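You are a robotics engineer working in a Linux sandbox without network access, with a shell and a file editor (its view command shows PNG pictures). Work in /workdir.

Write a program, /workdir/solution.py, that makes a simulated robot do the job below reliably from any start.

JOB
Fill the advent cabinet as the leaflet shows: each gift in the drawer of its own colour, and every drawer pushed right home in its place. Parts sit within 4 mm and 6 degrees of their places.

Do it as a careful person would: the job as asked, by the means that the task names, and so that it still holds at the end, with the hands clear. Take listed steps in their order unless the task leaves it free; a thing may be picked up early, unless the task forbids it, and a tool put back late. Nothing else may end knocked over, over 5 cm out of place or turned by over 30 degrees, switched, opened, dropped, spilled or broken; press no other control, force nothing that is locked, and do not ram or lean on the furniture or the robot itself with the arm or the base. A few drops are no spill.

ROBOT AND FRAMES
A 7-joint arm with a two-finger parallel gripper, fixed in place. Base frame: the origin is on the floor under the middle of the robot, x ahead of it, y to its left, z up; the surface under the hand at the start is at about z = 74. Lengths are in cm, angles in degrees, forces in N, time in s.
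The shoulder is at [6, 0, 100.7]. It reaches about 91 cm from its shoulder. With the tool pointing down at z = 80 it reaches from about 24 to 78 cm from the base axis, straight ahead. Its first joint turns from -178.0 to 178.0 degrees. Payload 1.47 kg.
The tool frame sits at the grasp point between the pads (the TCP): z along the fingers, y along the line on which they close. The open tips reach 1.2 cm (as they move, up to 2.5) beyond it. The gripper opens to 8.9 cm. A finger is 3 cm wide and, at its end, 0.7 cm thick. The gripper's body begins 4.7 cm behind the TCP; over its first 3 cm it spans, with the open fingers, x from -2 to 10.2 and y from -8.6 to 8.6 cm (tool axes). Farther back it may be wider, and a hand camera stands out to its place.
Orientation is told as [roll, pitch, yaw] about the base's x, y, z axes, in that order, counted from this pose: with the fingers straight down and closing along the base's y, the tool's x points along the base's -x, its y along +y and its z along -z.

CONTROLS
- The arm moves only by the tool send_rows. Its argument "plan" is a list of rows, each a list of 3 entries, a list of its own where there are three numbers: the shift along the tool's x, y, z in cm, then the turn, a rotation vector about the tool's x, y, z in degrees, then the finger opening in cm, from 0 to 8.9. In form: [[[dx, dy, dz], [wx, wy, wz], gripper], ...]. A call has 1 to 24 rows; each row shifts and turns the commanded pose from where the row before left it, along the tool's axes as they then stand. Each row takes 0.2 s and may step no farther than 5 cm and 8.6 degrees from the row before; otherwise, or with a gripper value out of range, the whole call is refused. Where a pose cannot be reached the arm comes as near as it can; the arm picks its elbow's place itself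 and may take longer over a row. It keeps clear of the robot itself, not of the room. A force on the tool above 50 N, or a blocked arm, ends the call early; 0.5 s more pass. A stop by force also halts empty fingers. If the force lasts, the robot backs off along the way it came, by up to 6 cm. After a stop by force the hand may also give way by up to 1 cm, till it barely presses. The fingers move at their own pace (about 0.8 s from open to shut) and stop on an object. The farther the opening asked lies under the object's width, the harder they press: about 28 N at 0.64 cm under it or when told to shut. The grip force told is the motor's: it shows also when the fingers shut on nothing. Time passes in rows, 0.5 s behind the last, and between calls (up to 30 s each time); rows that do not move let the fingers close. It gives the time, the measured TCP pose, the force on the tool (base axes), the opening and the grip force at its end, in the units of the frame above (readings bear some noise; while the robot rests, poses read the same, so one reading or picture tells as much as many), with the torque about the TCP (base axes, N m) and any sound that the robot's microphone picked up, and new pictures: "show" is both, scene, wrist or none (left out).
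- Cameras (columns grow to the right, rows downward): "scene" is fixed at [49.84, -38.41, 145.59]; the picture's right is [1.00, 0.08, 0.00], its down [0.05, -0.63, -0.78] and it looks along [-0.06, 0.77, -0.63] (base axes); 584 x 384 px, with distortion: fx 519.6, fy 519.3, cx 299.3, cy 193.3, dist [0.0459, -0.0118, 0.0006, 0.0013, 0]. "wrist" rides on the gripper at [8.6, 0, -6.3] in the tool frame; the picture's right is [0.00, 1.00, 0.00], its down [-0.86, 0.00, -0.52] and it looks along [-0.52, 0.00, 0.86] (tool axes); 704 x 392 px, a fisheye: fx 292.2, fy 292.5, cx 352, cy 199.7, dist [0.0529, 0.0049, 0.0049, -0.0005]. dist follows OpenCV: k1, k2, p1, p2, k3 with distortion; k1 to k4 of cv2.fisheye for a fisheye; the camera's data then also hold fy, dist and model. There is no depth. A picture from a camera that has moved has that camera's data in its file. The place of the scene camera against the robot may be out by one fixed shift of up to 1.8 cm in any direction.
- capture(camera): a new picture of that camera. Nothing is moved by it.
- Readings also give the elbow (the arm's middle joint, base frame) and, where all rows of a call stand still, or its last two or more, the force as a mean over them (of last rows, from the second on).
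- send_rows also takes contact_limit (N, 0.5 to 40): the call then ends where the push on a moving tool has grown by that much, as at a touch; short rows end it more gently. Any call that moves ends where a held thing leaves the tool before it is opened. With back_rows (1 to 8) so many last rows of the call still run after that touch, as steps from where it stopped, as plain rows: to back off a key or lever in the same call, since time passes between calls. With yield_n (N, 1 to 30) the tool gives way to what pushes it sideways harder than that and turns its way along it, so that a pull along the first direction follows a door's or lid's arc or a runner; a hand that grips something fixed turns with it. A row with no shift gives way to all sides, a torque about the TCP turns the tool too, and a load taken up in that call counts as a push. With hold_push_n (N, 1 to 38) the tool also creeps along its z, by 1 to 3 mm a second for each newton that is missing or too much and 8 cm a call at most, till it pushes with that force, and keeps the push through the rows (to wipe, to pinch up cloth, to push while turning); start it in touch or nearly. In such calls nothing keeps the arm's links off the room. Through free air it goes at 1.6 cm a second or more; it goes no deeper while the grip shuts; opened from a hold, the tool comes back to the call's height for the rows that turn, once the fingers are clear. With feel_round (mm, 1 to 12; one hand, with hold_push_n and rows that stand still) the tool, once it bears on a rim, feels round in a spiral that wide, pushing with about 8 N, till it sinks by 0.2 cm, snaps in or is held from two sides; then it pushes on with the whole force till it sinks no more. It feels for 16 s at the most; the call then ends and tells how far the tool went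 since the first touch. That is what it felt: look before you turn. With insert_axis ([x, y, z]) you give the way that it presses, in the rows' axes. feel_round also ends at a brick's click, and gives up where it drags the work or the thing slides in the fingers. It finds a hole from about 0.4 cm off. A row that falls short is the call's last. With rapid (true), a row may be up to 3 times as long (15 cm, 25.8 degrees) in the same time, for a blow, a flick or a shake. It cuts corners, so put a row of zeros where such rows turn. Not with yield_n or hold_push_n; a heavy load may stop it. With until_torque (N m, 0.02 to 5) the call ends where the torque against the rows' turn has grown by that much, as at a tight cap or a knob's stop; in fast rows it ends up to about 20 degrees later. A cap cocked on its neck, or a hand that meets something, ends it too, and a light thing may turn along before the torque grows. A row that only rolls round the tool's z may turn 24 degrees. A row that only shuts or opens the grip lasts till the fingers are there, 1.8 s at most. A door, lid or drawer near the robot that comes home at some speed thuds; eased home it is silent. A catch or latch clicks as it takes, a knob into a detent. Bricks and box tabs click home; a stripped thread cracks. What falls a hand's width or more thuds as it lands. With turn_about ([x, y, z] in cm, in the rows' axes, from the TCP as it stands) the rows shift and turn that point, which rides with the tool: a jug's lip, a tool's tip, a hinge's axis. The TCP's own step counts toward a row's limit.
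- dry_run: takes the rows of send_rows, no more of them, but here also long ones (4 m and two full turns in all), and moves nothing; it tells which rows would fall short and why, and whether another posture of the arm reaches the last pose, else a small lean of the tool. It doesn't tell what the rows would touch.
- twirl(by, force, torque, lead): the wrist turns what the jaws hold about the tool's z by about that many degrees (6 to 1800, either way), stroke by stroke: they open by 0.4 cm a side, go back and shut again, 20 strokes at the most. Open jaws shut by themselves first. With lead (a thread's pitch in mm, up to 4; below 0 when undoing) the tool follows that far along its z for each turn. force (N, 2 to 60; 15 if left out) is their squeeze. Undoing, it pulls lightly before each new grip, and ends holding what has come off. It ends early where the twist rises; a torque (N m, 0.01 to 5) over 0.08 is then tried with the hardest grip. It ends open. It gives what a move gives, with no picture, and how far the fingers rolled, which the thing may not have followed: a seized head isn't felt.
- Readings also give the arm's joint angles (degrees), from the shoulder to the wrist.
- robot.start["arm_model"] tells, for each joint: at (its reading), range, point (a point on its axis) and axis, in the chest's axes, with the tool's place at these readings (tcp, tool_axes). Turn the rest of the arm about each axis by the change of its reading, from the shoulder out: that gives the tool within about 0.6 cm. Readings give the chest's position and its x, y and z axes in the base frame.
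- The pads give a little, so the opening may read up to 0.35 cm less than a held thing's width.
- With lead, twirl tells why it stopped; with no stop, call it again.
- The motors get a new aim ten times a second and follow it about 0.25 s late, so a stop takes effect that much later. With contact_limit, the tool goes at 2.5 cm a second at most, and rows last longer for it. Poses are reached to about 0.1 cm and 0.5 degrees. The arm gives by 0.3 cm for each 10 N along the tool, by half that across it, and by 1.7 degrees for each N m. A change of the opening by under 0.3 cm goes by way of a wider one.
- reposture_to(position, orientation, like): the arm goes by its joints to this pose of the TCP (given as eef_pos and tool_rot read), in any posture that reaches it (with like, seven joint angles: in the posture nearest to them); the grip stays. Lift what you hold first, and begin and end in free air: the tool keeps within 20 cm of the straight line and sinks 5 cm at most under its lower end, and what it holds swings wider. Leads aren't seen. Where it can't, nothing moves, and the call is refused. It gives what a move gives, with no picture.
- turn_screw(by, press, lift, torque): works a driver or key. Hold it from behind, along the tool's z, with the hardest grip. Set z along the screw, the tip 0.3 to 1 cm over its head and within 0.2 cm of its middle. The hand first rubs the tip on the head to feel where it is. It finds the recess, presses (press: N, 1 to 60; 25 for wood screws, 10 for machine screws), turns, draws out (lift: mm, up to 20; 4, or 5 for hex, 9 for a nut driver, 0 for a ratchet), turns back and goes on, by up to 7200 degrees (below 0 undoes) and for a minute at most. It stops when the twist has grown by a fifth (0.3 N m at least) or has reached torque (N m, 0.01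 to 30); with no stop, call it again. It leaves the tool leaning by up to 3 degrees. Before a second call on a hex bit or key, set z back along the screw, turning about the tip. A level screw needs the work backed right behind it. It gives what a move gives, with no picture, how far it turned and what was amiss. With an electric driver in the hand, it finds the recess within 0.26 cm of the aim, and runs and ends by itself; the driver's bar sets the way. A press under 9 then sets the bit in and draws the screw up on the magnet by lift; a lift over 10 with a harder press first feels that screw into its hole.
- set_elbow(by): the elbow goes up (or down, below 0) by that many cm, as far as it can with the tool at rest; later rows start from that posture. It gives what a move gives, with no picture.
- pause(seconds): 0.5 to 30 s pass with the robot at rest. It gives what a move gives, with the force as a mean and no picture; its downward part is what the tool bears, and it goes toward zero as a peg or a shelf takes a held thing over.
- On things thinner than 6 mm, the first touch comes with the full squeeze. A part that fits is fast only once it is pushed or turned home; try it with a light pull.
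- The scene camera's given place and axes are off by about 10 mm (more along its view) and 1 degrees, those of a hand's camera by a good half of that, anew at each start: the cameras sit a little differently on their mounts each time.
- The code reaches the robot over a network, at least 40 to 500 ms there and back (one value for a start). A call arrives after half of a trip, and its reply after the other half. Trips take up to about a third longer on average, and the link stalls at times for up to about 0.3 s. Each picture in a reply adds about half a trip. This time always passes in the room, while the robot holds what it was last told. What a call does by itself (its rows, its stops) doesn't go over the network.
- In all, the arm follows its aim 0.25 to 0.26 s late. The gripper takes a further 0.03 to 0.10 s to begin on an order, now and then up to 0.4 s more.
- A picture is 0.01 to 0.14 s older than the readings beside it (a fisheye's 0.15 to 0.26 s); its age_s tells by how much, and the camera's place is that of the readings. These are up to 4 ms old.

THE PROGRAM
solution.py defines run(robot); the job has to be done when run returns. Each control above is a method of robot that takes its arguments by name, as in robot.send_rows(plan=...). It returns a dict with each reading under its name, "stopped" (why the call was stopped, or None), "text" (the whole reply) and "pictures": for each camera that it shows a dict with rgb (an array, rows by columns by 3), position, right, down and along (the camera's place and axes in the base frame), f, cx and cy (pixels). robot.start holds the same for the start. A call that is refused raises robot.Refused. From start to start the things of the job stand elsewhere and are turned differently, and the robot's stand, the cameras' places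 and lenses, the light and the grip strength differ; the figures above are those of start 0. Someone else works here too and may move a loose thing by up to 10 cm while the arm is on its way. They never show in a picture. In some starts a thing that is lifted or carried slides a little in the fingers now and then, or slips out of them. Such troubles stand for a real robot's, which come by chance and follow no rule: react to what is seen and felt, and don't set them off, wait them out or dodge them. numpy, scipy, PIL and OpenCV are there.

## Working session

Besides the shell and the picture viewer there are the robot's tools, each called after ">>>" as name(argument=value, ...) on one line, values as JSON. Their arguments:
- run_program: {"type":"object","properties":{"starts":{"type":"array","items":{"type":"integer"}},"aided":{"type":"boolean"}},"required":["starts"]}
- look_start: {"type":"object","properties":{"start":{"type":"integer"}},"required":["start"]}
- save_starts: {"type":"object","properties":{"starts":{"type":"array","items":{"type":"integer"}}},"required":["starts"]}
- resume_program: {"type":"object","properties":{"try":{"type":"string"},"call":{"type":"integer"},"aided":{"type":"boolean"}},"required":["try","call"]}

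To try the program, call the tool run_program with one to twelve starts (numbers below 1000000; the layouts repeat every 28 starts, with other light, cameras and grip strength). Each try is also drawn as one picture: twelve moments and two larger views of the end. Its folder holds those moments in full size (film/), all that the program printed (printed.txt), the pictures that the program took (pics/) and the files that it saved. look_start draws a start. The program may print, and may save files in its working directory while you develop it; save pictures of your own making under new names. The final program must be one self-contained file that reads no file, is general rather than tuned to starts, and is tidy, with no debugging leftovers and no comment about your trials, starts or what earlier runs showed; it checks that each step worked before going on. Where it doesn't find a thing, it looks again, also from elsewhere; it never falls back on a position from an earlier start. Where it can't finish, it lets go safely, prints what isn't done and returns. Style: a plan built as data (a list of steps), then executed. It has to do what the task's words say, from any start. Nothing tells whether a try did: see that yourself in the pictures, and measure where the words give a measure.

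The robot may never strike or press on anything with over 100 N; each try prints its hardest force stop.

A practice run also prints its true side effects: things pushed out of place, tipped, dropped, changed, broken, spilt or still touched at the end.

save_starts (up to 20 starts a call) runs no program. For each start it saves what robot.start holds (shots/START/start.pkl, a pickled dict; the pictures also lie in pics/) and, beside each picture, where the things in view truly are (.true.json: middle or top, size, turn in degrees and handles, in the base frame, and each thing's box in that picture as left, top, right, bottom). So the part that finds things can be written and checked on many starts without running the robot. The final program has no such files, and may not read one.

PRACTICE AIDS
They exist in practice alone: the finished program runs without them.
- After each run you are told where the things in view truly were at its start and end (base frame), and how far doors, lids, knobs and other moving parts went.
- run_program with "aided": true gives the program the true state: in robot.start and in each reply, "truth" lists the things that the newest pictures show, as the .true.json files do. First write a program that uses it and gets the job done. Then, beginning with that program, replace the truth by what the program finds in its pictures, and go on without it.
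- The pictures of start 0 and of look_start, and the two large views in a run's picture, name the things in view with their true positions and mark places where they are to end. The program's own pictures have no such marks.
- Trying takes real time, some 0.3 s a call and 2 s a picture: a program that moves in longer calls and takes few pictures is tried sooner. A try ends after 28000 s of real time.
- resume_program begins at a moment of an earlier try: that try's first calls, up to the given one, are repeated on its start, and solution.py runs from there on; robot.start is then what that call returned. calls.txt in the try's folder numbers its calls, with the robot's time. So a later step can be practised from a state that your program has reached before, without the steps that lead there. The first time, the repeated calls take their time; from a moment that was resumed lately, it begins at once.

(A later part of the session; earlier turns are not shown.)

```bash
cd /workdir; cat src/h_job.py
```

```text
# ---------------------------------------------------------------- handling things

# Where the hand looks over the table from: radius, bearing, height, pitch and spin.
LOOKOUTS = [(43, 50, 103, 38, 0), (47, 88, 103, 31, 0), (67, 80, 106, 22, 0), (70, 54, 106, 20, 0),
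            (68, 26, 106, 24, 0), (46, 10, 103, 35, 0), (46, 55, 103, 25, -100)]
FURTHER_LOOKOUTS = [(42, -25, 103, 25, 0), (66, -5, 106, 25, 0), (40, 30, 104, 0, 0), (40, 75, 104, 0, 0),
                    (64, 100, 106, 25, 0), (50, 100, 103, 25, 0)]

# Sideways and upward shifts tried, one after the other, where a drawer meets the rim of its cell.
NUDGES = [(0, 0), (0, 0.12), (0, -0.12), (0.15, 0), (-0.15, 0), (0, 0.25), (0, -0.22)]


class Setback(Exception):
    """Something didn't go as planned; the hand is free to move, and the step can be tried again."""


class Handler:
    """Looks for things, picks them up and puts them down."""

    def __init__(self, robot):
        self.arm, self.kinematics = Arm(robot), Kinematics(robot.start)
        self.world = World(self.arm)
        self.planner = Planner(self.kinematics, self.world)
        self.load = self.grip = self.aim = None
        self.given_up = set()

    # ---- moving

    def move(self, poses, pace=4.0, swing=8.4, **options):
        """Follow the poses. Gives False if something stopped the arm; a lost load is a setback."""
        world = self.world
        contents = [gift for gift in world.gifts.values() if self.load and gift.holder is self.load]
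        if contents:
            pace, swing = min(pace, 1.6), min(swing, 2.6)
        arrived = self.arm.follow(poses, pace, swing, **options)
        if self.load and (self.arm.opening < 0.5 * self.grip.width or "left the tool" in (self.arm.reading["stopped"] or "")):
            lost, self.load = self.load, None
            for thing in (*contents, lost):
                thing.lose()
            # A gift that may have ended in its drawer is looked for there before the whole table is searched.
            self.given_up.update(contents, [lost] if lost in world.gifts.values() and self.is_over_drawer(lost) else [])
            self.arm.set_grip(self.grip.opening)
            raise Setback(f"the {lost.name} slipped out of the fingers")
        return arrived

    def is_over_drawer(self, gift):
        drawer = self.world.drawers[gift.colour]
        return drawer.pose is not None and np.linalg.norm(drawer.place - gift.lost_at) < 15

    def check_weight(self):
        """Let the cabinet go where it has slid down in the fingers and stands again."""
        cabinet = self.world.cabinet
        if self.load is cabinet:
            self.arm.rest(4)
            if -self.arm.reading["wrist_force"][2] < CABINET_WEIGHT / 2:
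                self.let_go(self.grip.opening)
                self.move([above(self.arm.pose)], 2)
                cabinet.lose()
                raise Setback("the cabinet has slid down in the fingers")

    def check_load(self, view, limit):
        slid, turned = self.world.follow_load(self.load, view)
        if slid > limit or turned > 10:
            raise Setback(f"the {self.load.name} has slid in the fingers")

    def way_to(self, goal, opening):
        """A free way to a pose. Fingers that have far to go close before it, or open after it."""
        widths = (self.grip.width,) if self.load else (opening, self.arm.opening)
        return self.planner.route(goal, min(max(widths), min(widths) + 1), self.load)

    def travel(self, goal, opening=None):
        """Go to a pose by a free way; empty fingers take the opening."""
        arm = self.arm
        if not self.load and self.twist(arm.pose) > 70 and gap(arm.pose, goal) > 10:
            self.straighten()
        legs = self.way_to(goal, opening)
        if legs is None:
            raise Setback("there is no free way")
        if not self.load and opening < arm.opening - 1:
            arm.set_grip(opening)
        elif not self.load and opening < arm.opening + 1:
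            arm.grip = opening
        # A leg's last pose comes twice, so that the corner isn't cut.
        starts = [arm.pose] + [leg[-1] for leg in legs]
        way = [T for start, leg in zip(starts, legs) if max(apart(start, leg[-1])) > 0.3 for T in (*leg, leg[-1])]
        arrived = self.move(way[:-1], **({"contact_limit": 4} if self.load is self.world.cabinet else {}))
        self.check_weight()
        if not arrived:
            reached = np.argmin([gap(T, arm.pose) for T in way])
            self.move([starts[0], *way[:reached]][::-1])
            if self.load is not self.world.cabinet:
                self.straighten()
            raise Setback("the arm was stopped on its way")
        if not self.load:
            if arm.grip != opening:
                arm.set_grip(opening)
            self.straighten()
            if apart(arm.pose, goal)[0] > 1:
                self.move([goal])

    def twist(self, T):
        """How far elbow and wrist are from their plain posture for a pose."""
        plain = self.kinematics.posture(T)
        return 0 if plain is None else np.abs(plain - self.arm.joints)[[2, 4]].max()

    def straighten(self):
        """Bring elbow and wrist back to their plain posture where they have wandered off; higher up if need be."""
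        arm, here = self.arm, self.arm.pose
        for T, worth_it in ((here, 30), (shifted(here, Z * max(0, 102 - here[2, 3])), 70)):
            if self.twist(T) < worth_it:
                return
            plain = self.kinematics.posture(T)
            if plain[5] > 15:
                if T is not here:
                    self.move([T])
                swing = [self.kinematics.forward(joints)[0] for joints in np.linspace(arm.joints, plain, 9)[1:-1]]
                if all(self.planner.is_clear(P, arm.opening, self.planner.obstacles(), 4 if self.load else 1.5)
                       for P in swing) and arm.reposture(T, plain):
                    return

    def feel_down(self, T, limit=4.0):
        """Come down to a pose, the last of it slowly. Gives how far over it something stopped the hand."""
        self.move(line(self.arm.pose, above(T, 0.8), 0.5) + line(above(T, 0.8), T, 0.17), contact_limit=limit)
        return self.arm.pose[2, 3] - T[2, 3]

    # ---- looking

    def look(self):
        """Take a picture and bring the world up to date with it; a part that has gone from sight is a setback."""
        view = self.world.picture()
        missing = self.world.missing()
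        self.world.review(view)
        for thing in self.world.missing():
            if thing not in missing:
                raise Setback(f"the {thing.name} is no longer where it was")
            if thing.colour:
                self.world.find(thing, [view])
        return view

    def lookout(self, radius, bearing, z, pitch, spin):
        return pose(self.kinematics.cartesian(radius, bearing, z), hand(bearing + spin, pitch))

    def views_from(self, lookouts):
        """Pictures from those of the lookouts that the hand can get to."""
        for goal in itertools.starmap(self.lookout, lookouts):
            if self.way_to(goal, WIDE_OPEN):
                self.travel(goal, WIDE_OPEN)
                yield self.world.picture()

    def travel_to_one_of(self, goals, opening):
        self.travel(next((goal for goal in goals if self.way_to(goal, opening)), goals[0]), opening)

    def lookouts_over(self, place):
        radius, bearing = self.kinematics.polar(place)
        return [(np.clip(radius - 6, 42, 66), bearing, 99, 25, 0), (np.clip(radius, 44, 68), bearing - 12, 102, 10, 40)]

    def survey(self):
        """Look over the whole table, learn the camera's place and find all things."""
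        world, first = self.world, self.lookout(*LOOKOUTS[0])
        if not self.way_to(first, WIDE_OPEN) or abs(self.arm.joints[6]) > 150:
            self.arm.reposture(first, self.kinematics.posture(first))
        views = list(self.views_from(LOOKOUTS))
        if not world.find(world.board, views):
            views += self.views_from(FURTHER_LOOKOUTS)
            if not world.find(world.board, views):
                raise Setback("the board isn't to be seen")
        world.calibrate([world.board], views, [10, 7, 4, 3])
        for thing in world.missing():
            world.find(thing, views)
        level = [d for d in world.drawers.values() if d.pose is not None and self.planner.is_flat(d)]
        world.calibrate([world.board, *level], views, [4, 3, 3])
        if world.cabinet.pose is not None:
            fit([world.cabinet], views, world.known(), [4, 3, 3])
        self.search()

    def search(self):
        """Look for what is missing: first round the place where it was lost, then from all the lookouts."""
        world = self.world
        wanted = [t for t in world.missing() if t not in self.given_up]
        near = [at for t in wanted[:2] if t.lost_at is not None for at in self.lookouts_over(t.lost_at)[::-1]]
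        views = []
        for view in self.views_from(near + LOOKOUTS + FURTHER_LOOKOUTS if wanted else []):
            views.append(view)
            world.review(view)
            for thing in world.missing():
                if thing.colour or len(views) > 1:
                    any(world.find(thing, some) for some in (views, [view])[:len(views)])
            if set(world.missing()) <= self.given_up:
                return
        self.given_up.update(world.missing())

    def locate(self, thing):
        """Make sure that a thing's place is known, by a new search if need be."""
        if thing.pose is None:
            self.given_up.discard(thing)
            self.search()
        if thing.pose is None:
            raise Setback(f"the {thing.name} isn't to be seen")

    def inspect(self, thing):
        """Look closely at the thing under the hand; from two sides where one view may mislead."""
        views = [self.look()]
        if thing is self.world.cabinet:
            self.world.follow_cabinet(views[0])
        else:
            at_edge = abs(board_margin(self.world.board, thing.place)) < thing.shape.high[1] + 0.3
            if at_edge or thing.is_base_up or not is_level(thing):
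                here = self.arm.pose
                asides = [shifted(here @ pose(by), Z * 2) for by in ((0, 6.5, 0), (0, -6.5, 0), (-5, 0, 0))]
                self.travel_to_one_of(asides + [here], self.arm.grip)
                views.append(self.look())
            if not self.world.find(thing, views):
                thing.lose()
        if thing.pose is None:
            raise Setback(f"the {thing.name} is no longer where it was")
        return views[0]

    # ---- gripping

    def reach_for(self, thing, choose):
        """Bring the hand over a thing and look at it, till the move that choose() gives can start from there."""
        move = choose()
        for _ in range(4):
            if move is None:
                break
            self.aim = thing.pose @ move.grip.pose
            self.travel(above(self.aim), move.grip.opening)
            place = thing.place
            view = self.inspect(thing)
            move = choose()
            if move and np.linalg.norm(thing.place - place) < 1.5:
                return move, view
        raise Setback(f"the {thing.name} can't be gripped as it lies")

    def pick(self, thing, grip):
        T = self.aim = thing.pose @ grip.pose
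        distance, angle = apart(self.arm.pose, above(T))
        if distance > 1 or angle > 6 or abs(grip.opening - self.arm.grip) > 0.05:
            self.travel(above(T), grip.opening)
        else:
            self.move([above(T)])
        if self.feel_down(T) > 0.45:
            self.move([above(T)], 2)
            raise Setback(f"the fingers met something on their way to the {thing.name}")
        self.arm.settle(T, 0.17)
        self.arm.set_grip(0)
        if not -0.35 < self.arm.opening - grip.width < 0.3 or self.arm.opening < 0.15:
            self.arm.set_grip(max(grip.opening, self.arm.opening + 0.6))
            self.move([above(T)], 2)
            raise Setback(f"the fingers didn't close squarely on the {thing.name}")
        # The pads centre the thing and square it up; along them it stays where it was.
        offset = inverse(self.arm.pose) @ thing.pose
        square = inverse(grip.pose)
        offset[1, 3], offset[:3, :3] = square[1, 3], align(offset[:3, :3] @ grip.pose[:3, 1], Y) @ offset[:3, :3]
        thing.put(self.arm.pose @ offset, self.arm)
        self.load, self.grip, self.aim = thing, grip, None
        self.move([shifted(self.arm.pose, Z * LIFT)], 0.6)
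        self.check_weight()

    def let_go(self, opening, holder=None):
        thing, T = self.load, self.load.pose
        self.arm.set_grip(opening)
        thing.put(T, holder)
        self.load = None

    def set_down(self, target, wary=True):
        """Carry the load to a pose on the board and leave it there; if wary, not where it touches down too early."""
        thing, heavy = self.load, self.load is self.world.cabinet
        T = self.aim = target @ inverse(thing.offset)
        self.travel(above(T, LIFT if heavy else LIFT + 2))
        if self.feel_down(shifted(T, -0.1 * Z), 9.0 if heavy else 3.0) > 1.2 and wary and not heavy:
            self.move([above(T)], 1)
            raise Setback(f"the {thing.name} touched down too early")
        self.aim = None
        self.let_go(self.grip.opening)
        thing.put(standing(thing.shape, target[:3, 3], levelled(thing.at(target)), BOARD_Z))
        self.move([above(T)], 2)

    def carry(self, thing, choose):
        """Make the move that choose() gives."""
        move, _ = self.reach_for(thing, choose)
        self.pick(thing, move.grip)
        self.set_down(move.target)

    def relocate(self, part, keep_clear=(), patience=2):
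        """Move a part to a handier spot; whatever keeps the hand from it goes first."""
        if self.planner.relocation(part, keep_clear) is None and patience:
            things, hands = self.planner.in_the_way(part)
            for other in things:
                if other is self.world.cabinet:
                    self.move_cabinet([part])
                elif other.colour and other.holder is None:
                    self.relocate(other, [*keep_clear, *hands], patience - 1)
        self.carry(part, lambda: self.planner.relocation(part, keep_clear))

    def make_ready(self, part):
        for _ in range(4):
            self.locate(part)
            if self.planner.is_ready(part, self.planner.obstacles([part])):
                return
            self.relocate(part)
        raise Setback(f"the {part.name} won't stand where it can be used")

    def move_cabinet(self, stuck):
        """Lift the cabinet by its gable and stand it on the board, facing the robot and clear of the stuck parts."""
        cabinet = self.world.cabinet
        move, crowd = self.planner.cabinet_move(stuck)
        if move is None:
            raise Setback("there is no spot for the cabinet")
        room = Thing("room", CABINET_ROOM, T=move.target)
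< truncated lines 311-343 >
...one:
            self.planner.failures.append(self.aim)
            self.aim = None
        if self.load:
            view = world.picture()
            world.review(view)
            if self.load.shape is DRAWER:
                world.follow_load(self.load, view)
            self.put_load_down()
        for view in self.views_from(self.lookouts_over(self.arm.pose[:3, 3])[:1]):
            world.review(view)
            for part in world.missing():
                if part.colour:
                    world.find(part, [view])
        self.search()

    def withdraw(self):
        """Let go of anything still held, on whatever lies below, and lift the hand clear."""
        if self.load:
            self.load.put(self.load.pose, self.arm)
            self.arm.follow([shifted(self.arm.pose, Z * (TABLE_Z - self.load.bottom))], 0.4, contact_limit=8)
            self.let_go(self.arm.opening + 1)
            self.arm.follow([above(self.arm.pose)], 2)
        self.arm.follow([above(self.arm.pose, max(2, 98 - self.arm.pose[2, 3]))], 0.5, contact_limit=8)


# ---------------------------------------------------------------- the steps of the job

class Job(Handler):
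    """Each step has an action, and a test of whether it is done."""

    def __init__(self, robot):
        super().__init__(robot)
        self.homes = {colour: cell(column, row) for colour, _, column, row in LEAFLET_STEPS}
        self.stand, self.centred, self.checked = None, set(), False

    def is_surveyed(self):
        return self.world.board.pose is not None and self.world.cabinet.pose is not None

    def cabinet_stands(self):
        now = self.world.cabinet.pose
        return now is not None and self.stand is not None and max(apart(now, self.stand)) < 2

    def is_packed(self, colour):
        return self.world.gifts[colour].is_packed

    def is_centred(self, colour):
        return colour in self.centred

    def is_slid_in(self, colour):
        return self.world.drawers[colour].holder is self.world.cabinet

    def standing_out(self, colour):
        return self.homes[colour][1, 3] - self.world.drawers[colour].offset[1, 3]

    def is_home(self, colour):
        return self.is_slid_in(colour) and self.standing_out(colour) < 0.22

    def is_checked(self):
        return self.checked

    def grip_choice(self, part, grips):
        """Gives a function that picks the best usable one of the grips."""
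        def choose():
            usable = self.planner.usable_grips(part, grips) if self.planner.is_flat(part) else ()
            return next((Move(grip, None) for grip in usable), None)

        return choose

    def stand_cabinet(self):
        """See to it that the cabinet stands where its cells can be reached, and shuts no part in."""
        cabinet = self.world.cabinet
        self.locate(cabinet)
        stuck = self.planner.shut_in(cabinet)
        if stuck or not self.planner.is_workable(cabinet.pose):
            self.move_cabinet(stuck)
        if self.planner.is_workable(cabinet.pose):
            self.stand = cabinet.pose

    def look_into(self, colour):
        """Look straight down into a drawer for its gift. One that doesn't stand where it was put counts as dropped."""
        drawer, gift = self.world.drawers[colour], self.world.gifts[colour]
        self.make_ready(drawer)
        _, view = self.reach_for(drawer, self.grip_choice(drawer, front_grips()[:1]))
        if not self.world.follow_gift(colour, view) and gift.is_packed:
            gift.lose()
            self.given_up.add(gift)
            raise Setback(f"the {gift.name} doesn't stand in its drawer")

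    def feel_into(self, drawer, gift):
        """Whether the shut fingertips meet something of a gift's size in a drawer."""
        self.make_ready(drawer)
        move, _ = self.reach_for(drawer, self.grip_choice(drawer, touch_grips(gift)))
        T = shifted(drawer.pose @ move.grip.pose, -0.6 * Z)
        self.travel(above(T, 3), 0)
        is_empty = self.move([T], 0.17, contact_limit=2.5)
        self.move([above(T, 3), above(T)], 1.5)
        return not is_empty

    def tip_out(self, drawer):
        """Empty a drawer with its rim just over the board, and put it back. Gives the place where it was emptied."""
        planner, grips = self.planner, pouring_grips()

        def can_be_taken(there, obstacles):
            return planner.has_grip(there, grips, obstacles)

        if not can_be_taken(drawer, None):
            self.carry(drawer, lambda: planner.move_to_spot(drawer, Z, can_be_taken))
        pouring = planner.pouring(drawer, grips[0])
        if pouring is None:
            raise Setback(f"there is no spot to empty the {drawer.name}")
        for part in pouring.crowd:
            self.relocate(part, pouring.room)
        move, _ = self.reach_for(drawer, self.grip_choice(drawer, grips))
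        start = drawer.pose
        self.pick(drawer, move.grip)
        self.travel(pouring.way[0])
        self.move(pouring.way, 0.6, 2.6, contact_limit=6)
        self.move([shifted(T, Z * 4) for T in pouring.way[:0:-1]], 0.6, 4)
        self.set_down(start)
        return pouring.landing

    def retrieve(self, gift):
        """Find a dropped gift. If it isn't on the table, feel for it in the drawers nearby and tip it out."""
        self.given_up.discard(gift)
        self.search()
        if gift.pose is None and gift.lost_at is not None:
            distances = {d: np.linalg.norm(d.place - gift.lost_at) - 8 * (d.colour == gift.colour)
                         for d in self.world.loose() if d.shape is DRAWER and not self.is_packed(d.colour)}
            for drawer in sorted(distances, key=distances.get):
                if distances[drawer] < 25 and self.feel_into(drawer, gift):
                    gift.lost_at = self.tip_out(drawer)
                    break

    def pack(self, colour):
        """Put a gift into the middle of its drawer. One that is missing may stand there already."""
        drawer, gift = self.world.drawers[colour], self.world.gifts[colour]
        self.centred.discard(colour)
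        if gift.pose is None:
            self.look_into(colour)
            if gift.is_packed:
                return
            self.retrieve(gift)
        self.make_ready(drawer)
        self.make_ready(gift)
        move, _ = self.reach_for(gift, self.grip_choice(gift, top_grips(gift)))
        self.pick(gift, move.grip)
        drops = [Grip(T, move.grip.width, move.grip.width + 0.9) for T in drop_poses()]
        drop, view = self.reach_for(drawer, self.grip_choice(drawer, drops))
        self.check_load(view, 0.33)
        T = drawer.pose @ pose(Y * GIFT_BACK) @ drop.grip.pose
        T = T @ pose((-0.7 * gift.offset[0, 3], -np.clip(gift.offset[1, 3], -0.18, 0.18), 0))
        self.move([above(T), shifted(T, Z * 3)], 2)
        self.arm.settle(shifted(T, Z * 3), 0.15)
        if self.feel_down(T, 3.0) > 0.4:
            self.move([above(T)], 2)
            raise Setback(f"the {gift.name} met the rim of its drawer")
        self.let_go(self.arm.opening + 0.5)
        gift.put(drawer.pose @ seat(gift), drawer)
        self.move([shifted(T, Z), above(T)], 1.5)

    def off_seat(self, colour):
        """How far and by what angle a packed gift is from where it should be."""
        offset = self.world.gifts[colour].offset
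        return np.hypot(offset[0, 3], offset[1, 3] - GIFT_BACK), abs(heading(offset[:3, 0]))

    def centre(self, colour):
        """See where a gift has come to rest in its drawer, and draw it to the middle with the shut fingertips."""
        drawer, gift = self.world.drawers[colour], self.world.gifts[colour]
        for _ in range(0 if self.is_slid_in(colour) else 4):
            self.look_into(colour)
            distance, angle = self.off_seat(colour)
            if distance < 0.2 and angle < 3.5:
                self.centred.add(colour)
                return
            grip = next(self.planner.usable_grips(drawer, touch_grips(gift)), None)
            if grip is None:
                self.relocate(drawer)
                continue
            x, y, yaw = *gift.offset[:2, 3], np.clip(heading(gift.offset[:3, 0]), -14, 14)
            start = pose((x / 2, (y - GIFT_BACK) / 2, 0), turn(Z, yaw / 2))
            end = seat(gift, y=GIFT_BACK) @ inverse(seat(gift, x, y, yaw)) @ start
            start, end = (drawer.pose @ T @ grip.pose for T in (start, end))
            self.travel(above(start, 3), 0)
            height = self.feel_down(shifted(start, -0.6 * Z), 2.5) - 0.6
            if abs(height) < 0.4:
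                self.move([shifted(end, Z * height)], 0.12, swing=2, hold_push_n=3)
            self.move([above(self.arm.pose, 2), above(end)], 1.5)

    def slide_in(self, colour):
        """Take a filled drawer by its front and slide it well into its cell."""
        world, planner, drawer, home = self.world, self.planner, self.world.drawers[colour], self.homes[colour]
        grip = front_grips()[0]
        lane = planner.lane(world.cabinet.pose, home)
        sweep = [planner.hand_at(T, 5.8) for T in lane] + [drawer.at(T @ inverse(grip.pose)) for T in lane[:4]]
        for part in planner.touched(sweep, [t for t in world.loose() if t is not drawer], 0.6):
            self.relocate(part, sweep)
        self.look_into(colour)
        self.pick(drawer, grip)
        self.check_load(self.look(), 0.7)
        self.travel(lane[1])
        for nudge in NUDGES:
            if self.try_cell(drawer, home @ pose((nudge[0], 0, nudge[1]))):
                break
        else:
            raise Setback(f"the {drawer.name} won't go into its cell")
        depth = (inverse(world.cabinet.pose @ home) @ drawer.pose)[1, 3]
        self.let_go(self.arm.opening + 0.8, world.cabinet)
        drawer.offset = home @ pose(Y * depth)
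        self.move([world.cabinet.pose @ home @ push_pose(1 - depth)], 1.5)

    def try_cell(self, drawer, home):
        """Take aim and slide the held drawer in. Gives False, with the hand back, if it meets the cell's rim."""
        world, start = self.world, self.arm.pose
        view = self.look()
        world.follow_cabinet(view)
        if world.cabinet.pose is None:
            raise Setback("the cabinet is no longer where it was")
        self.check_load(view, 0.7)
        if self.is_centred(drawer.colour) and world.follow_gift(drawer.colour, view):
            distance, angle = self.off_seat(drawer.colour)
            if distance > 0.33 or angle > 5.5:
                self.centred.discard(drawer.colour)
                raise Setback(f"the {drawer.colour} gift has slid in its drawer")

        def at(distance):
            return world.cabinet.pose @ home @ before_cell(distance) @ inverse(drawer.offset)

        def depth():
            return -(inverse(drawer.pose) @ world.cabinet.pose @ home @ before_cell(0))[1, 3]

        self.move([at(1.5), at(0.5)], 0.7)
        self.arm.settle(at(0.5), 0.1)
        self.move([at(-0.6)], 0.14, contact_limit=3)
        if depth() < 0.35:
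            self.move([at(1), start], 1)
            return False
        for _ in range(4):
            if self.move([at(-SLIDE_IN)], 0.25, contact_limit=3.5) or depth() > SLIDE_IN - 0.15:
                break
        if depth() < SLIDE_IN - 0.6:
            self.move([at(1), start], 0.5)
            return False
        return True

    def push_home(self, colour):
        """Ease a drawer home with the fingertips on both sides of its knob, and see that it is."""
        world, drawer = self.world, self.world.drawers[colour]

        def at(short):
            return world.cabinet.pose @ self.homes[colour] @ push_pose(short)

        ready = at(self.standing_out(colour) + 1)
        if apart(self.arm.pose, ready)[0] > 1:
            self.travel(at(7), 2.1)
        self.arm.set_grip(2.1)
        self.move([ready], 1)
        self.arm.settle(ready, 0.17)
        self.move([at(0.6)], 0.35, contact_limit=5)
        self.move([at(-0.2)], 0.08, contact_limit=2.5)
        drawer.offset = self.homes[colour]
        self.move([at(2), at(7)], 2)
        self.see_drawers([colour])

    def see_drawers(self, colours):
        view = self.look()
        self.world.follow_cabinet(view)
        if self.world.cabinet.pose is None:
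            raise Setback("the cabinet is no longer where it was")
        for drawer in [self.world.drawers[c] for c in colours]:
            if not self.world.follow_drawer(drawer, view):
                drawer.lose()
                raise Setback(f"the {drawer.name} isn't in its cell")

    def check(self):
        """Look at the cabinet's front once more, half by half."""
        for columns in ((0, 1), (2, 3)):
            middle = self.world.cabinet.pose @ cell(np.mean(columns), 1)
            self.travel_to_one_of([middle @ push_pose(short) for short in (9, 7, 5)], WIDE_OPEN)
            self.see_drawers([c for c, _, column, _ in LEAFLET_STEPS if column in columns and self.is_slid_in(c)])
        self.checked = True


# ---------------------------------------------------------------- the plan

Step = namedtuple("Step", "text action test arguments needs")
TRIES = 8


def make_plan():
    """The steps in the leaflet's order. A step can begin once the steps that it needs are done."""
    survey = Step("find the things", Job.survey, Job.is_surveyed, (), ())
    cabinet = Step("stand the cabinet on the board", Job.stand_cabinet, Job.cabinet_stands, (), (survey,))
    plan = [survey, cabinet]
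    for colour, _, _, _ in LEAFLET_STEPS:
        pack = Step(f"put the {colour} gift into its drawer", Job.pack, Job.is_packed, (colour,), (survey,))
        centre = Step(f"centre the {colour} gift", Job.centre, Job.is_centred, (colour,), (pack,))
        slide = Step(f"slide the {colour} drawer into its cell", Job.slide_in, Job.is_slid_in, (colour,), (cabinet, pack))
        push = Step(f"push the {colour} drawer home", Job.push_home, Job.is_home, (colour,), (cabinet, slide))
        plan += [pack, centre, slide, push]
    return plan + [Step("check the cabinet", Job.check, Job.is_checked, (), (cabinet,))]


def run(robot):
    job, plan, tries = Job(robot), make_plan(), Counter()

    def is_done(step):
        return step.test(job, *step.arguments)

    def next_step():
        """The first step that is open; one that a later mishap has undone comes up again."""
        return next((s for s in plan if tries[s] < TRIES and all(map(is_done, s.needs)) and not is_done(s)), None)

    upset = False
    while step := next_step():
        tries[step] += 1
        try:
            if upset:
                job.regroup()
                upset = False
            if not is_done(step):
                print(step.text)
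                step.action(job, *step.arguments)
        except (Setback, robot.Refused) as setback:
            print(f"  {setback}")
            upset = True
    job.withdraw()
    undone = [step.text for step in plan if not is_done(step)]
    print("Not done: " + "; ".join(undone) if undone else "The cabinet is filled.")
```

```bash
cd /workdir; sed -n 305,350p src/h_job.py; cat src/g_planner.py
```

```text
        """Lift the cabinet by its gable and stand it on the board, facing the robot and clear of the stuck parts."""
        cabinet = self.world.cabinet
        move, crowd = self.planner.cabinet_move(stuck)
        if move is None:
            raise Setback("there is no spot for the cabinet")
        room = Thing("room", CABINET_ROOM, T=move.target)
        for part in crowd:
            self.relocate(part, [room], 1)
        self.carry(cabinet, lambda: move)
        self.see_cabinet()

    def see_cabinet(self):
        """Look at the cabinet's front from a little way off."""
        cabinet = self.world.cabinet
        self.travel_to_one_of([cabinet.pose @ pose((0, -back, z), hand(90, pitch))
                               for back, z, pitch in ((9, 19, 45), (8, 19, 30), (6, 20, 15))], WIDE_OPEN)
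        self.world.follow_cabinet(self.look())
        if cabinet.pose is None:
            raise Setback("the cabinet is no longer where it was")

    def put_load_down(self):
        """Leave what is held at a free spot, the same way up."""
        load, planner = self.load, self.planner
        grip = self.grip._replace(pose=inverse(load.offset))
        if load is self.world.cabinet:
            move, _ = planner.cabinet_move(self.world.loose(), grip)
        else:
            move = (planner.move_to_spot(load, upward_axis(load), planner.is_ready, held_by=grip)
                    or planner.move_to_spot(load, upward_axis(load), anywhere, held_by=grip))
        if move is None:
            raise Setback(f"there is no spot for the {load.name}")
        self.set_down(move.target, wary=False)

    def regroup(self):
        """After a setback: put down what is held, look round the hand's place, and find what is missing."""
        world = self.world
        if world.board.pose is None:
            return
        if self.aim is not None:
            self.planner.failures.append(self.aim)
            self.aim = None
        if self.load:
            view = world.picture()
            world.review(view)
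            if self.load.shape is DRAWER:
                world.follow_load(self.load, view)
# ---------------------------------------------------------------- planning grips and ways

HOVER = 7.0            # the hand looks at a thing from this far over its grip
LIFT = 1.8             # a thing is lifted this far, and higher only where its way needs it
FRONT_PITCH = 30.0     # the hand's lean while it works at the cabinet's front
LOOK_GAP = 3.5         # a held drawer waits this far before its cell while the camera takes aim
SLIDE_IN = 3.6         # how far a drawer is slid into its cell before it is let go
GIFT_BITE = 0.7        # how much of a gift the fingertips cover to put it in
TIPS_IN_DRAWER = 0.6   # fingers that hold a gift fit this far into a drawer
POURING_TILTS = (60, 75, 90, 100, 107, 113)
GIFT_BACK = 0.12       # a gift is put this far behind the middle, since it lags as its drawer is pushed home

# The space that parts are kept out of where the cabinet is to stand.
CABINET_ROOM = Shape([box(both(15), (-2, 16), (0, 12))], 2.0)

Grip = namedtuple("Grip", "pose width opening")
Move = namedtuple("Move", "grip target")
Pouring = namedtuple("Pouring", "way landing room crowd")

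# Grips on a loose part: the hand's pitch, and how far the fingertips' middle is off the part's along z and x.
BITES = [(0, 0.3, 0), (15, 0.3, 0.4), (-15, 0.3, -0.4), (30, 0.3, 0.8), (0, -0.25, 0), (-30, 0.3, -0.8),
         (45, 0.3, 1.1), (60, -0.35, 0.25), (-30, -0.35, 0.25)]


def above(T, height=None):
    """The pose over a grip from which the hand looks and comes down; the gable's grip is high already."""
    height = height or (HOVER if T[2, 3] < BOARD_Z + 12 else HOVER - 2)
    back = Z - T[:3, 2]
    return shifted(T, back * height / back[2])


def grips_at(tips, R, width):
    """A grip with the middle of the fingertips at a place, for a roomy and for a narrow approach."""
    T = pose(tips - R[:, 2] * tip_reach(width), R)
    return [Grip(T, width, round(width + room, 1)) for room in (1.7, 0.9)]


def width_along(shape, axis):
    return np.ptp(shape.body_corners @ axis)


def loose_grips(part):
    """Grips on a part however it lies, in its own frame."""
    up = part.pose[2, :3]
    axes = [X, Y, Z]
    if part.shape in (REEL, POT):
        first = heading(up) + 90
        axes = [turn(Z, first + a) @ X for a in range(0, 180, 30)] + [Z]
    grips = []
    for y in [sign * axis for axis in axes for sign in (1, -1) if abs(axis @ up) < 0.55]:
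        z = unit(y * (y @ up) - up)
        for pitch, deep, aside in BITES:
            R = np.array([np.cross(y, z), y, z]).T @ turn(Y, pitch)
            over_knob = part.shape is DRAWER and y[1] != 0
            tips = Z * 0.4 if over_knob else R @ (aside, 0, deep)
            grips += grips_at(tips, R, width_along(part.shape, y))
    return grips


def grips_for(part, up):
    """Those grips on a loose part with which it can be set down with this axis up."""
    floor = (part.shape.corners @ up).min()
    return [g for g in loose_grips(part) for x, y, z in [up @ g.pose[:3, :3]] if -0.52 < x < 0.88 and abs(y) < 0.55 and z < 0
            and (apply(g.pose, hand_shape(round(g.width, 1)).corners) @ up).min() > floor + 0.15]


def top_grips(gift):
    """Grips on the very top of an upright gift, across that side which goes along the drawer."""
    step = {PARCEL: 180, CUBE: 90}.get(gift.shape, 30)
    tips = Z * (gift.shape.high[2] - GIFT_BITE)
    return [g for a in range(0, 360, step) for g in grips_at(tips, hand(a), width_along(gift.shape, hand(a)[:, 1]))]


def front_grips():
    """Grips on the front of a drawer's sides, which leave the rest free to go into a cell."""
    R = hand(90, FRONT_PITCH)
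    w, d, h = DRAWER_SIZE
    corner = R[:, 0] * FINGER_HALF_WIDTH
    return grips_at(np.array([0, d / 2 - SLIDE_IN - 0.25 - corner[1], 0.4 - h / 2 + corner[2]]), R, w)


def pouring_grips():
    """Grips on a drawer from low in front, from which the hand can swing over and tip it out backward."""
    return grips_at(np.array([0, -1.2, 0]), hand(90, 60), DRAWER_SIZE[0])


def gable_grips():
    tips = np.array([0, BODY_DEPTH - GABLE_THICKNESS / 2, GABLE_TOP - 3.6])
    return [Grip(pose(tips - hand(a, p)[:, 2] * tip_reach(0.4), hand(a, p)), GABLE_THICKNESS, 3.0)
            for p in (0, 15, 30, 45) for a in (0, 180)]


def drop_poses():
    """The hand's poses, in a drawer's frame, at which it lets a gift go."""
    return [pose(Z * (DRAWER_SIZE[2] / 2 - TIPS_IN_DRAWER + tip_reach(2.5)), hand(a)) for a in (0, 180)]


def touch_grips(gift):
    """Shut fingers on the top of a gift that stands in the middle of a drawer, in the drawer's frame."""
    top = seat(gift)[2, 3] + gift.shape.high[2]
    return [Grip(pose(Z * (top + tip_reach(0)), hand(a)), 0, 0) for a in range(0, 360, 90)]


def push_pose(short):
    """The hand's pose, in the frame of a drawer that is home, with the fingers so far short of its front."""
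    R = hand(90, FRONT_PITCH)
    return pose(np.array([0, -DRAWER_SIZE[1] / 2 - short, 0.2]) - R @ (FINGER_HALF_WIDTH, 0, tip_reach(2.1)), R)


def before_cell(distance):
    """A drawer's pose, in the frame of its home, with its back so far before the cabinet's front."""
    return pose((0, -DRAWER_SIZE[1] - HOME_DEPTH - distance, 0.12))


def anywhere(*_):
    return True


class Planner:
    """Finds grips, spots and ways that the arm can reach without touching anything."""

    def __init__(self, kinematics, world):
        self.kinematics, self.world = kinematics, world
        self.failures = []

    def obstacles(self, but=()):
        return [t for t in self.world.known()
                if t not in but and t.holder not in but and t.holder is not self.world.arm and not t.is_packed]

    def touched(self, bodies, obstacles, margin):
        """The obstacles that one of the bodies comes too near to."""
        return [t for t in obstacles if any(is_near(b, t, 2 * margin + 0.2 if t.shape is LEAFLET else margin) for b in bodies)]

    def hand_at(self, T, opening):
        return Thing("hand", hand_shape(round(opening, 1)), T=T)

    def is_clear(self, T, opening, obstacles, margin=0.3):
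        body = self.hand_at(T, opening)
        floors = [t for t in (self.world.table, self.world.board) if t.pose is not None]
        return not self.touched([body], floors, 0.15) and not any(self.touched([body], [t], margin) for t in obstacles)

    def can_descend(self, T, grip, obstacles):
        """Whether the hand can come down to a pose from above, and close or open there."""
        if T[2, 2] > 0 or abs(self.kinematics.parameters(T)[5]) > 170 or self.kinematics.stretch(above(T)) > FULL_STRETCH:
            return False
        way = [T] + line(T, above(T), 2.4)
        margin = 0.15 + (grip.opening - grip.width) / 5
        if not (self.is_clear(T, grip.width, [], margin) and all(self.is_clear(P, grip.opening, obstacles, margin) for P in way)
                and self.is_clear(way[-1], grip.opening, obstacles, 1.0)):
            return False
        postures = self.kinematics.track([way[-1], T])
        return postures is not None and all(joints[5] > 6 and abs(joints[6]) < 165 for joints in postures)

    def strain(self, T):
        """How awkward a pose is for the arm."""
        radius, _, _, roll, pitch, spin = self.kinematics.parameters(T)
        bearing = self.kinematics.polar(apply(T, (0, 0, -WRIST_LENGTH)))[1]
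        return (np.hypot(roll, pitch) / 12 + (spin / 110) ** 4 + (max(0, abs(radius - 53) - 8) / 7) ** 2
                + max(0, bearing - 92) / 4)

    def failures_at(self, T):
        """How often things have gone wrong with the hand bound for about this pose."""
        return sum(np.allclose(T[:3, 3], F[:3, 3], atol=1) and apart(T, F)[1] < 20 for F in self.failures)

    def usable_grips(self, thing, grips, obstacles=None):
        """Those of the grips with which the hand can take a thing: the best first, those that have failed last."""
        obstacles = self.obstacles([thing]) if obstacles is None else obstacles
        now = self.kinematics.parameters(self.world.arm.pose)[5]

        def cost(grip):
            T = thing.pose @ grip.pose
            return (self.strain(T) + abs(self.kinematics.parameters(T)[5] - now) / 150 + 3 * self.failures_at(T)
                    + 3 * (grip.opening - grip.width < 1.2) + 2 * (grip.width > 5) + abs(T[2, 1]) * 3)

        return (g for g in sorted(grips, key=cost) if self.can_descend(thing.pose @ g.pose, g, obstacles))

    def has_grip(self, thing, grips, obstacles=None):
        return next(self.usable_grips(thing, grips, obstacles), None) is not None

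    def is_flat(self, part):
        """Whether a part stands level, well on the board or well beside it."""
        margins = board_margin(self.world.board, apply(part.pose, part.shape.body_corners))
        return part.tilt < 1 and (margins.min() > -0.45 * part.shape.radius or margins.max() < -0.4)

    def is_ready(self, part, obstacles):
        """Whether a gift can be picked, or a drawer be filled and picked, right where it stands."""
        if not self.is_flat(part):
            return False
        if part.shape is not DRAWER:
            return self.has_grip(part, top_grips(part), obstacles)
        drops = [Grip(T, 2.5, 3.4) for T in drop_poses()]
        return (self.has_grip(part, front_grips()[:1], obstacles) and self.has_grip(part, drops, obstacles)
                and not self.touched([part], obstacles, 1.0))

    def spots(self, part, up, obstacles):
        """Free poses on the board for a part with one of its axes up, the handiest first."""
        board, shape = self.world.board, part.shape
        half = np.array(BOARD_SIZE[:2]) / 2 - shape.radius - 0.5
        places = apply(board.pose, [(x, y, 0) for x in np.linspace(*both(half[0]), 23) for y in np.linspace(*both(half[1]), 10)])
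        room = np.min([t.shape.hull.distance(apply(inverse(t.pose), places + Z * 2)) - 3 * (t.shape.radius > 10)
                       for t in obstacles], axis=0) - shape.high[1]
        radius, bearing = np.transpose([self.kinematics.polar(p) for p in places])
        cost = (np.linalg.norm(places - part.place, axis=1) / 15 + (np.maximum(0, np.abs(radius - 53) - 4) / 5) ** 2
                + np.maximum(0, 5 - room) * 0.7 + np.maximum(0, bearing - 80) / 8)
        for failure in self.failures:
            cost += 1.5 * (np.linalg.norm((places - failure[:3, 3])[:, :2], axis=1) < 5)
        for i in [i for i in np.argsort(cost) if room[i] > 1.2][:120]:
            facing = self.kinematics.polar(places[i])[1] - 90
            for yaw in (0, 40, -40, 80, -80, 120, -120, 180):
                yield standing(shape, places[i], turn(Z, facing + yaw) @ align(up, Z), BOARD_Z)

    def move_to_spot(self, part, up, accept, keep_clear=(), held_by=None):
        """A grip and a free spot, with this axis of the part up, that accept(part there, obstacles) agrees to."""
        obstacles = self.obstacles([part])
        grips = [held_by] if held_by else list(itertools.islice(self.usable_grips(part, grips_for(part, up)), 6))
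        for target in self.spots(part, up, obstacles + list(keep_clear)) if grips else ():
            there = part.at(target)
            if not self.touched([there], obstacles + list(keep_clear), 1.2):
                grip = next((g for g in grips if self.can_descend(target @ g.pose, g, obstacles)), None)
                if grip and accept(there, obstacles):
                    return Move(grip, target)
        return None

    def relocation(self, part, keep_clear=()):
        """A move that makes a part ready, or brings it nearer to that. A toppled one is turned a quarter at a time."""
        axis = upward_axis(part)

        def can_be_righted(there, obstacles):
            return self.has_grip(there, grips_for(there, Z), obstacles)

        if axis[2] > 0:
            aims = [(Z, self.is_ready), (Z, anywhere)]
        elif axis[2] < 0:
            aims = [(turn(Z, a) @ Y, can_be_righted) for a in range(0, 360, 30 if part.shape in (REEL, POT) else 90)]
        else:
            aims = [(Z, self.is_ready), (axis, can_be_righted)]
        aims.append((part.pose[2, :3], anywhere))
        return next(filter(None, (self.move_to_spot(part, *aim, keep_clear) for aim in aims)), None)

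    def pouring(self, drawer, grip):
        """How to tip a drawer out just over the board with the fewest parts in the way; None if there is no spot."""
        fixed = [t for t in self.obstacles() if t.shape in (CABINET, LEAFLET)]
        taking = [drawer, self.hand_at(drawer.pose @ grip.pose, grip.opening)]
        others, options = [t for t in self.world.loose() if t is not drawer], []
        for spot in self.spots(drawer, Z, fixed):
            landing = drawer.at(spot @ pose(Y * 3))
            if board_margin(self.world.board, landing.place) > 3 and not self.touched([landing], taking + fixed, 0.5):
                way = [standing(DRAWER, spot[:3, 3], spot[:3, :3] @ turn(X, -tilt), BOARD_Z + 0.3) @ grip.pose
                       for tilt in POURING_TILTS]
                room = [drawer.at(spot), landing, *(self.hand_at(T, grip.width) for T in way[::len(way) - 1])]
                crowd = self.touched(room, others, 0.7)
                options.append(Pouring([above(way[0], 3), *way], landing.place, room + taking, crowd))
        return next((o for o in sorted(options, key=lambda o: len(o.crowd))
                     if self.kinematics.track(o.way) and all(self.is_clear(T, grip.width, fixed) for T in o.way)), None)

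    def in_the_way(self, part):
        """The fewest things that must go for the hand to take a part, and the hand where it would grip."""
        fixed = [t for t in self.obstacles([part]) if t.shape in (CABINET, LEAFLET)]
        for standing_by in (fixed, [t for t in fixed if t.shape is LEAFLET]):
            options = []
            for grip in itertools.islice(self.usable_grips(part, loose_grips(part), standing_by), 20):
                T = part.pose @ grip.pose
                hands = [self.hand_at(P, grip.opening) for P in (T, shifted(T, Z * 3.5), above(T))]
                options.append((self.touched(hands, self.obstacles([part]), 1.0), hands))
            options = [(things, hands) for things, hands in options if things]
            if options:
                return min(options, key=lambda o: len(o[0]))
        return [], []

    def lane(self, cabinet, home):
        """The hand's poses as it brings a drawer down before a cell, slides it in and pushes it home."""
        grip = front_grips()[0].pose
        way = [cabinet @ home @ before_cell(d) @ grip for d in (LOOK_GAP, 0.5, -SLIDE_IN)]
        return [shifted(way[0], Z * 4), *way, cabinet @ home @ push_pose(0)]

    def is_workable(self, T):
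        """Whether a cabinet at this pose stands flat on the board with all of its cells in easy reach."""
        plinth = apply(T, CABINET.solids[0].corners)
        lanes = [self.lane(T, cell(column, row)) for column in (0, 3) for row in (0, 1)]
        leaflet = [t for t in self.obstacles() if t.shape is LEAFLET]
        return (board_margin(self.world.board, plinth).min() > -0.5 and angle_between(T[:3, 2], Z) < 1.5
                and abs(self.kinematics.parameters(lanes[0][1])[5] + self.kinematics.parameters(lanes[3][1])[5]) < 110
                and all(self.kinematics.track(way) and self.is_clear(way[-1], 6, leaflet) for way in lanes))

    def shut_in(self, cabinet):
        """The loose parts that a cabinet keeps the hand from."""
        leaflet = [t for t in self.obstacles() if t.shape is LEAFLET]
        return [part for part in self.touched([cabinet], self.world.loose(), 25)
                if not self.has_grip(part, loose_grips(part), [cabinet, *leaflet])
                and self.has_grip(part, loose_grips(part), leaflet)]

    def cabinet_move(self, stuck=(), held_by=None):
        """A move that makes the cabinet workable, and the few parts that must go first; none of them is stuck."""
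        cabinet, board = self.world.cabinet, self.world.board.pose
        if board[:2, 1] @ (board[:2, 3] - self.kinematics.shoulder[:2]) < 0:
            board = board @ pose(R=turn(Z, 180))
        fixed = [t for t in self.obstacles([cabinet]) if t.shape is LEAFLET]
        grips = [held_by] if held_by else list(self.usable_grips(cabinet, gable_grips(), fixed))
        options = []
        for x, y in itertools.product(range(-18, 19, 3), (6.5, 4, 1.5)):
            there = cabinet.at(board @ pose((x, y, BOARD_SIZE[2])))
            crowd = self.touched([there], self.world.loose(), 2.0)
            if not self.touched([there], fixed, 1.5) and not set(crowd) & set(stuck):
                options.append((len(crowd) + abs(x) / 9 + (6.5 - y) / 4, there, crowd))
        for _, there, crowd in sorted(options, key=lambda o: o[0]):
            grip = next((g for g in grips if self.can_descend(there.pose @ g.pose, g, fixed)), None)
            if grip and self.is_workable(there.pose):
                crowd += [part for part in self.shut_in(there) if part not in crowd]
                if not set(crowd) & set(stuck):
                    return Move(grip, there.pose), crowd
        return None, []

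    def route(self, goal, opening, load=None):
        """The lowest free way to a pose, as legs: straight up, across, and up or down. None if there is none."""
        start, obstacles = self.world.arm.pose, self.obstacles([load] if load else [])
        level = load is not None and load.shape in (DRAWER, CABINET)
        lowest = start[2, 3] if load else max(start[2, 3], goal[2, 3])
        for height in lowest + np.r_[0:8:1.5, 9:max(10, 112 - lowest):3]:
            A, B = (self.kinematics.raised(T, height) for T in (start, goal))
            legs = [line(start, A), self.kinematics.arc(A, B, level), line(B, goal)]
            way = [T for leg in legs for T in leg if gap(T, start) > 0.8] or [goal]
            if all(self.is_passable(T, opening, load, obstacles, start, goal) for T in way):
                postures = self.kinematics.track(way)
                if postures and all(self.forearm_is_clear(q) for q in postures[::2]):
                    return legs
        return None

    def is_passable(self, T, opening, load, obstacles, start, goal):
        """Whether the hand and its load have room at a pose of a way; less will do near its ends."""
        aside = min(np.linalg.norm((T - E)[:2, 3]) + apart(T, E)[1] / 5 for E in (start, goal))
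        margin = min(1.2, 0.1 + 0.4 * aside)
        if load and self.touched([load.at(T @ load.offset)], [*obstacles, self.world.board], margin):
            return False
        return self.is_clear(T, opening, obstacles, margin)

    def forearm_is_clear(self, joints):
        points = np.linspace(*self.kinematics.forward(joints)[1][[3, 5]], 8)
        return all(t.shape.hull.distance(apply(inverse(t.pose), points)).min() > 6.5
                   for t in self.obstacles() if t.shape in (CABINET, LEAFLET))
```

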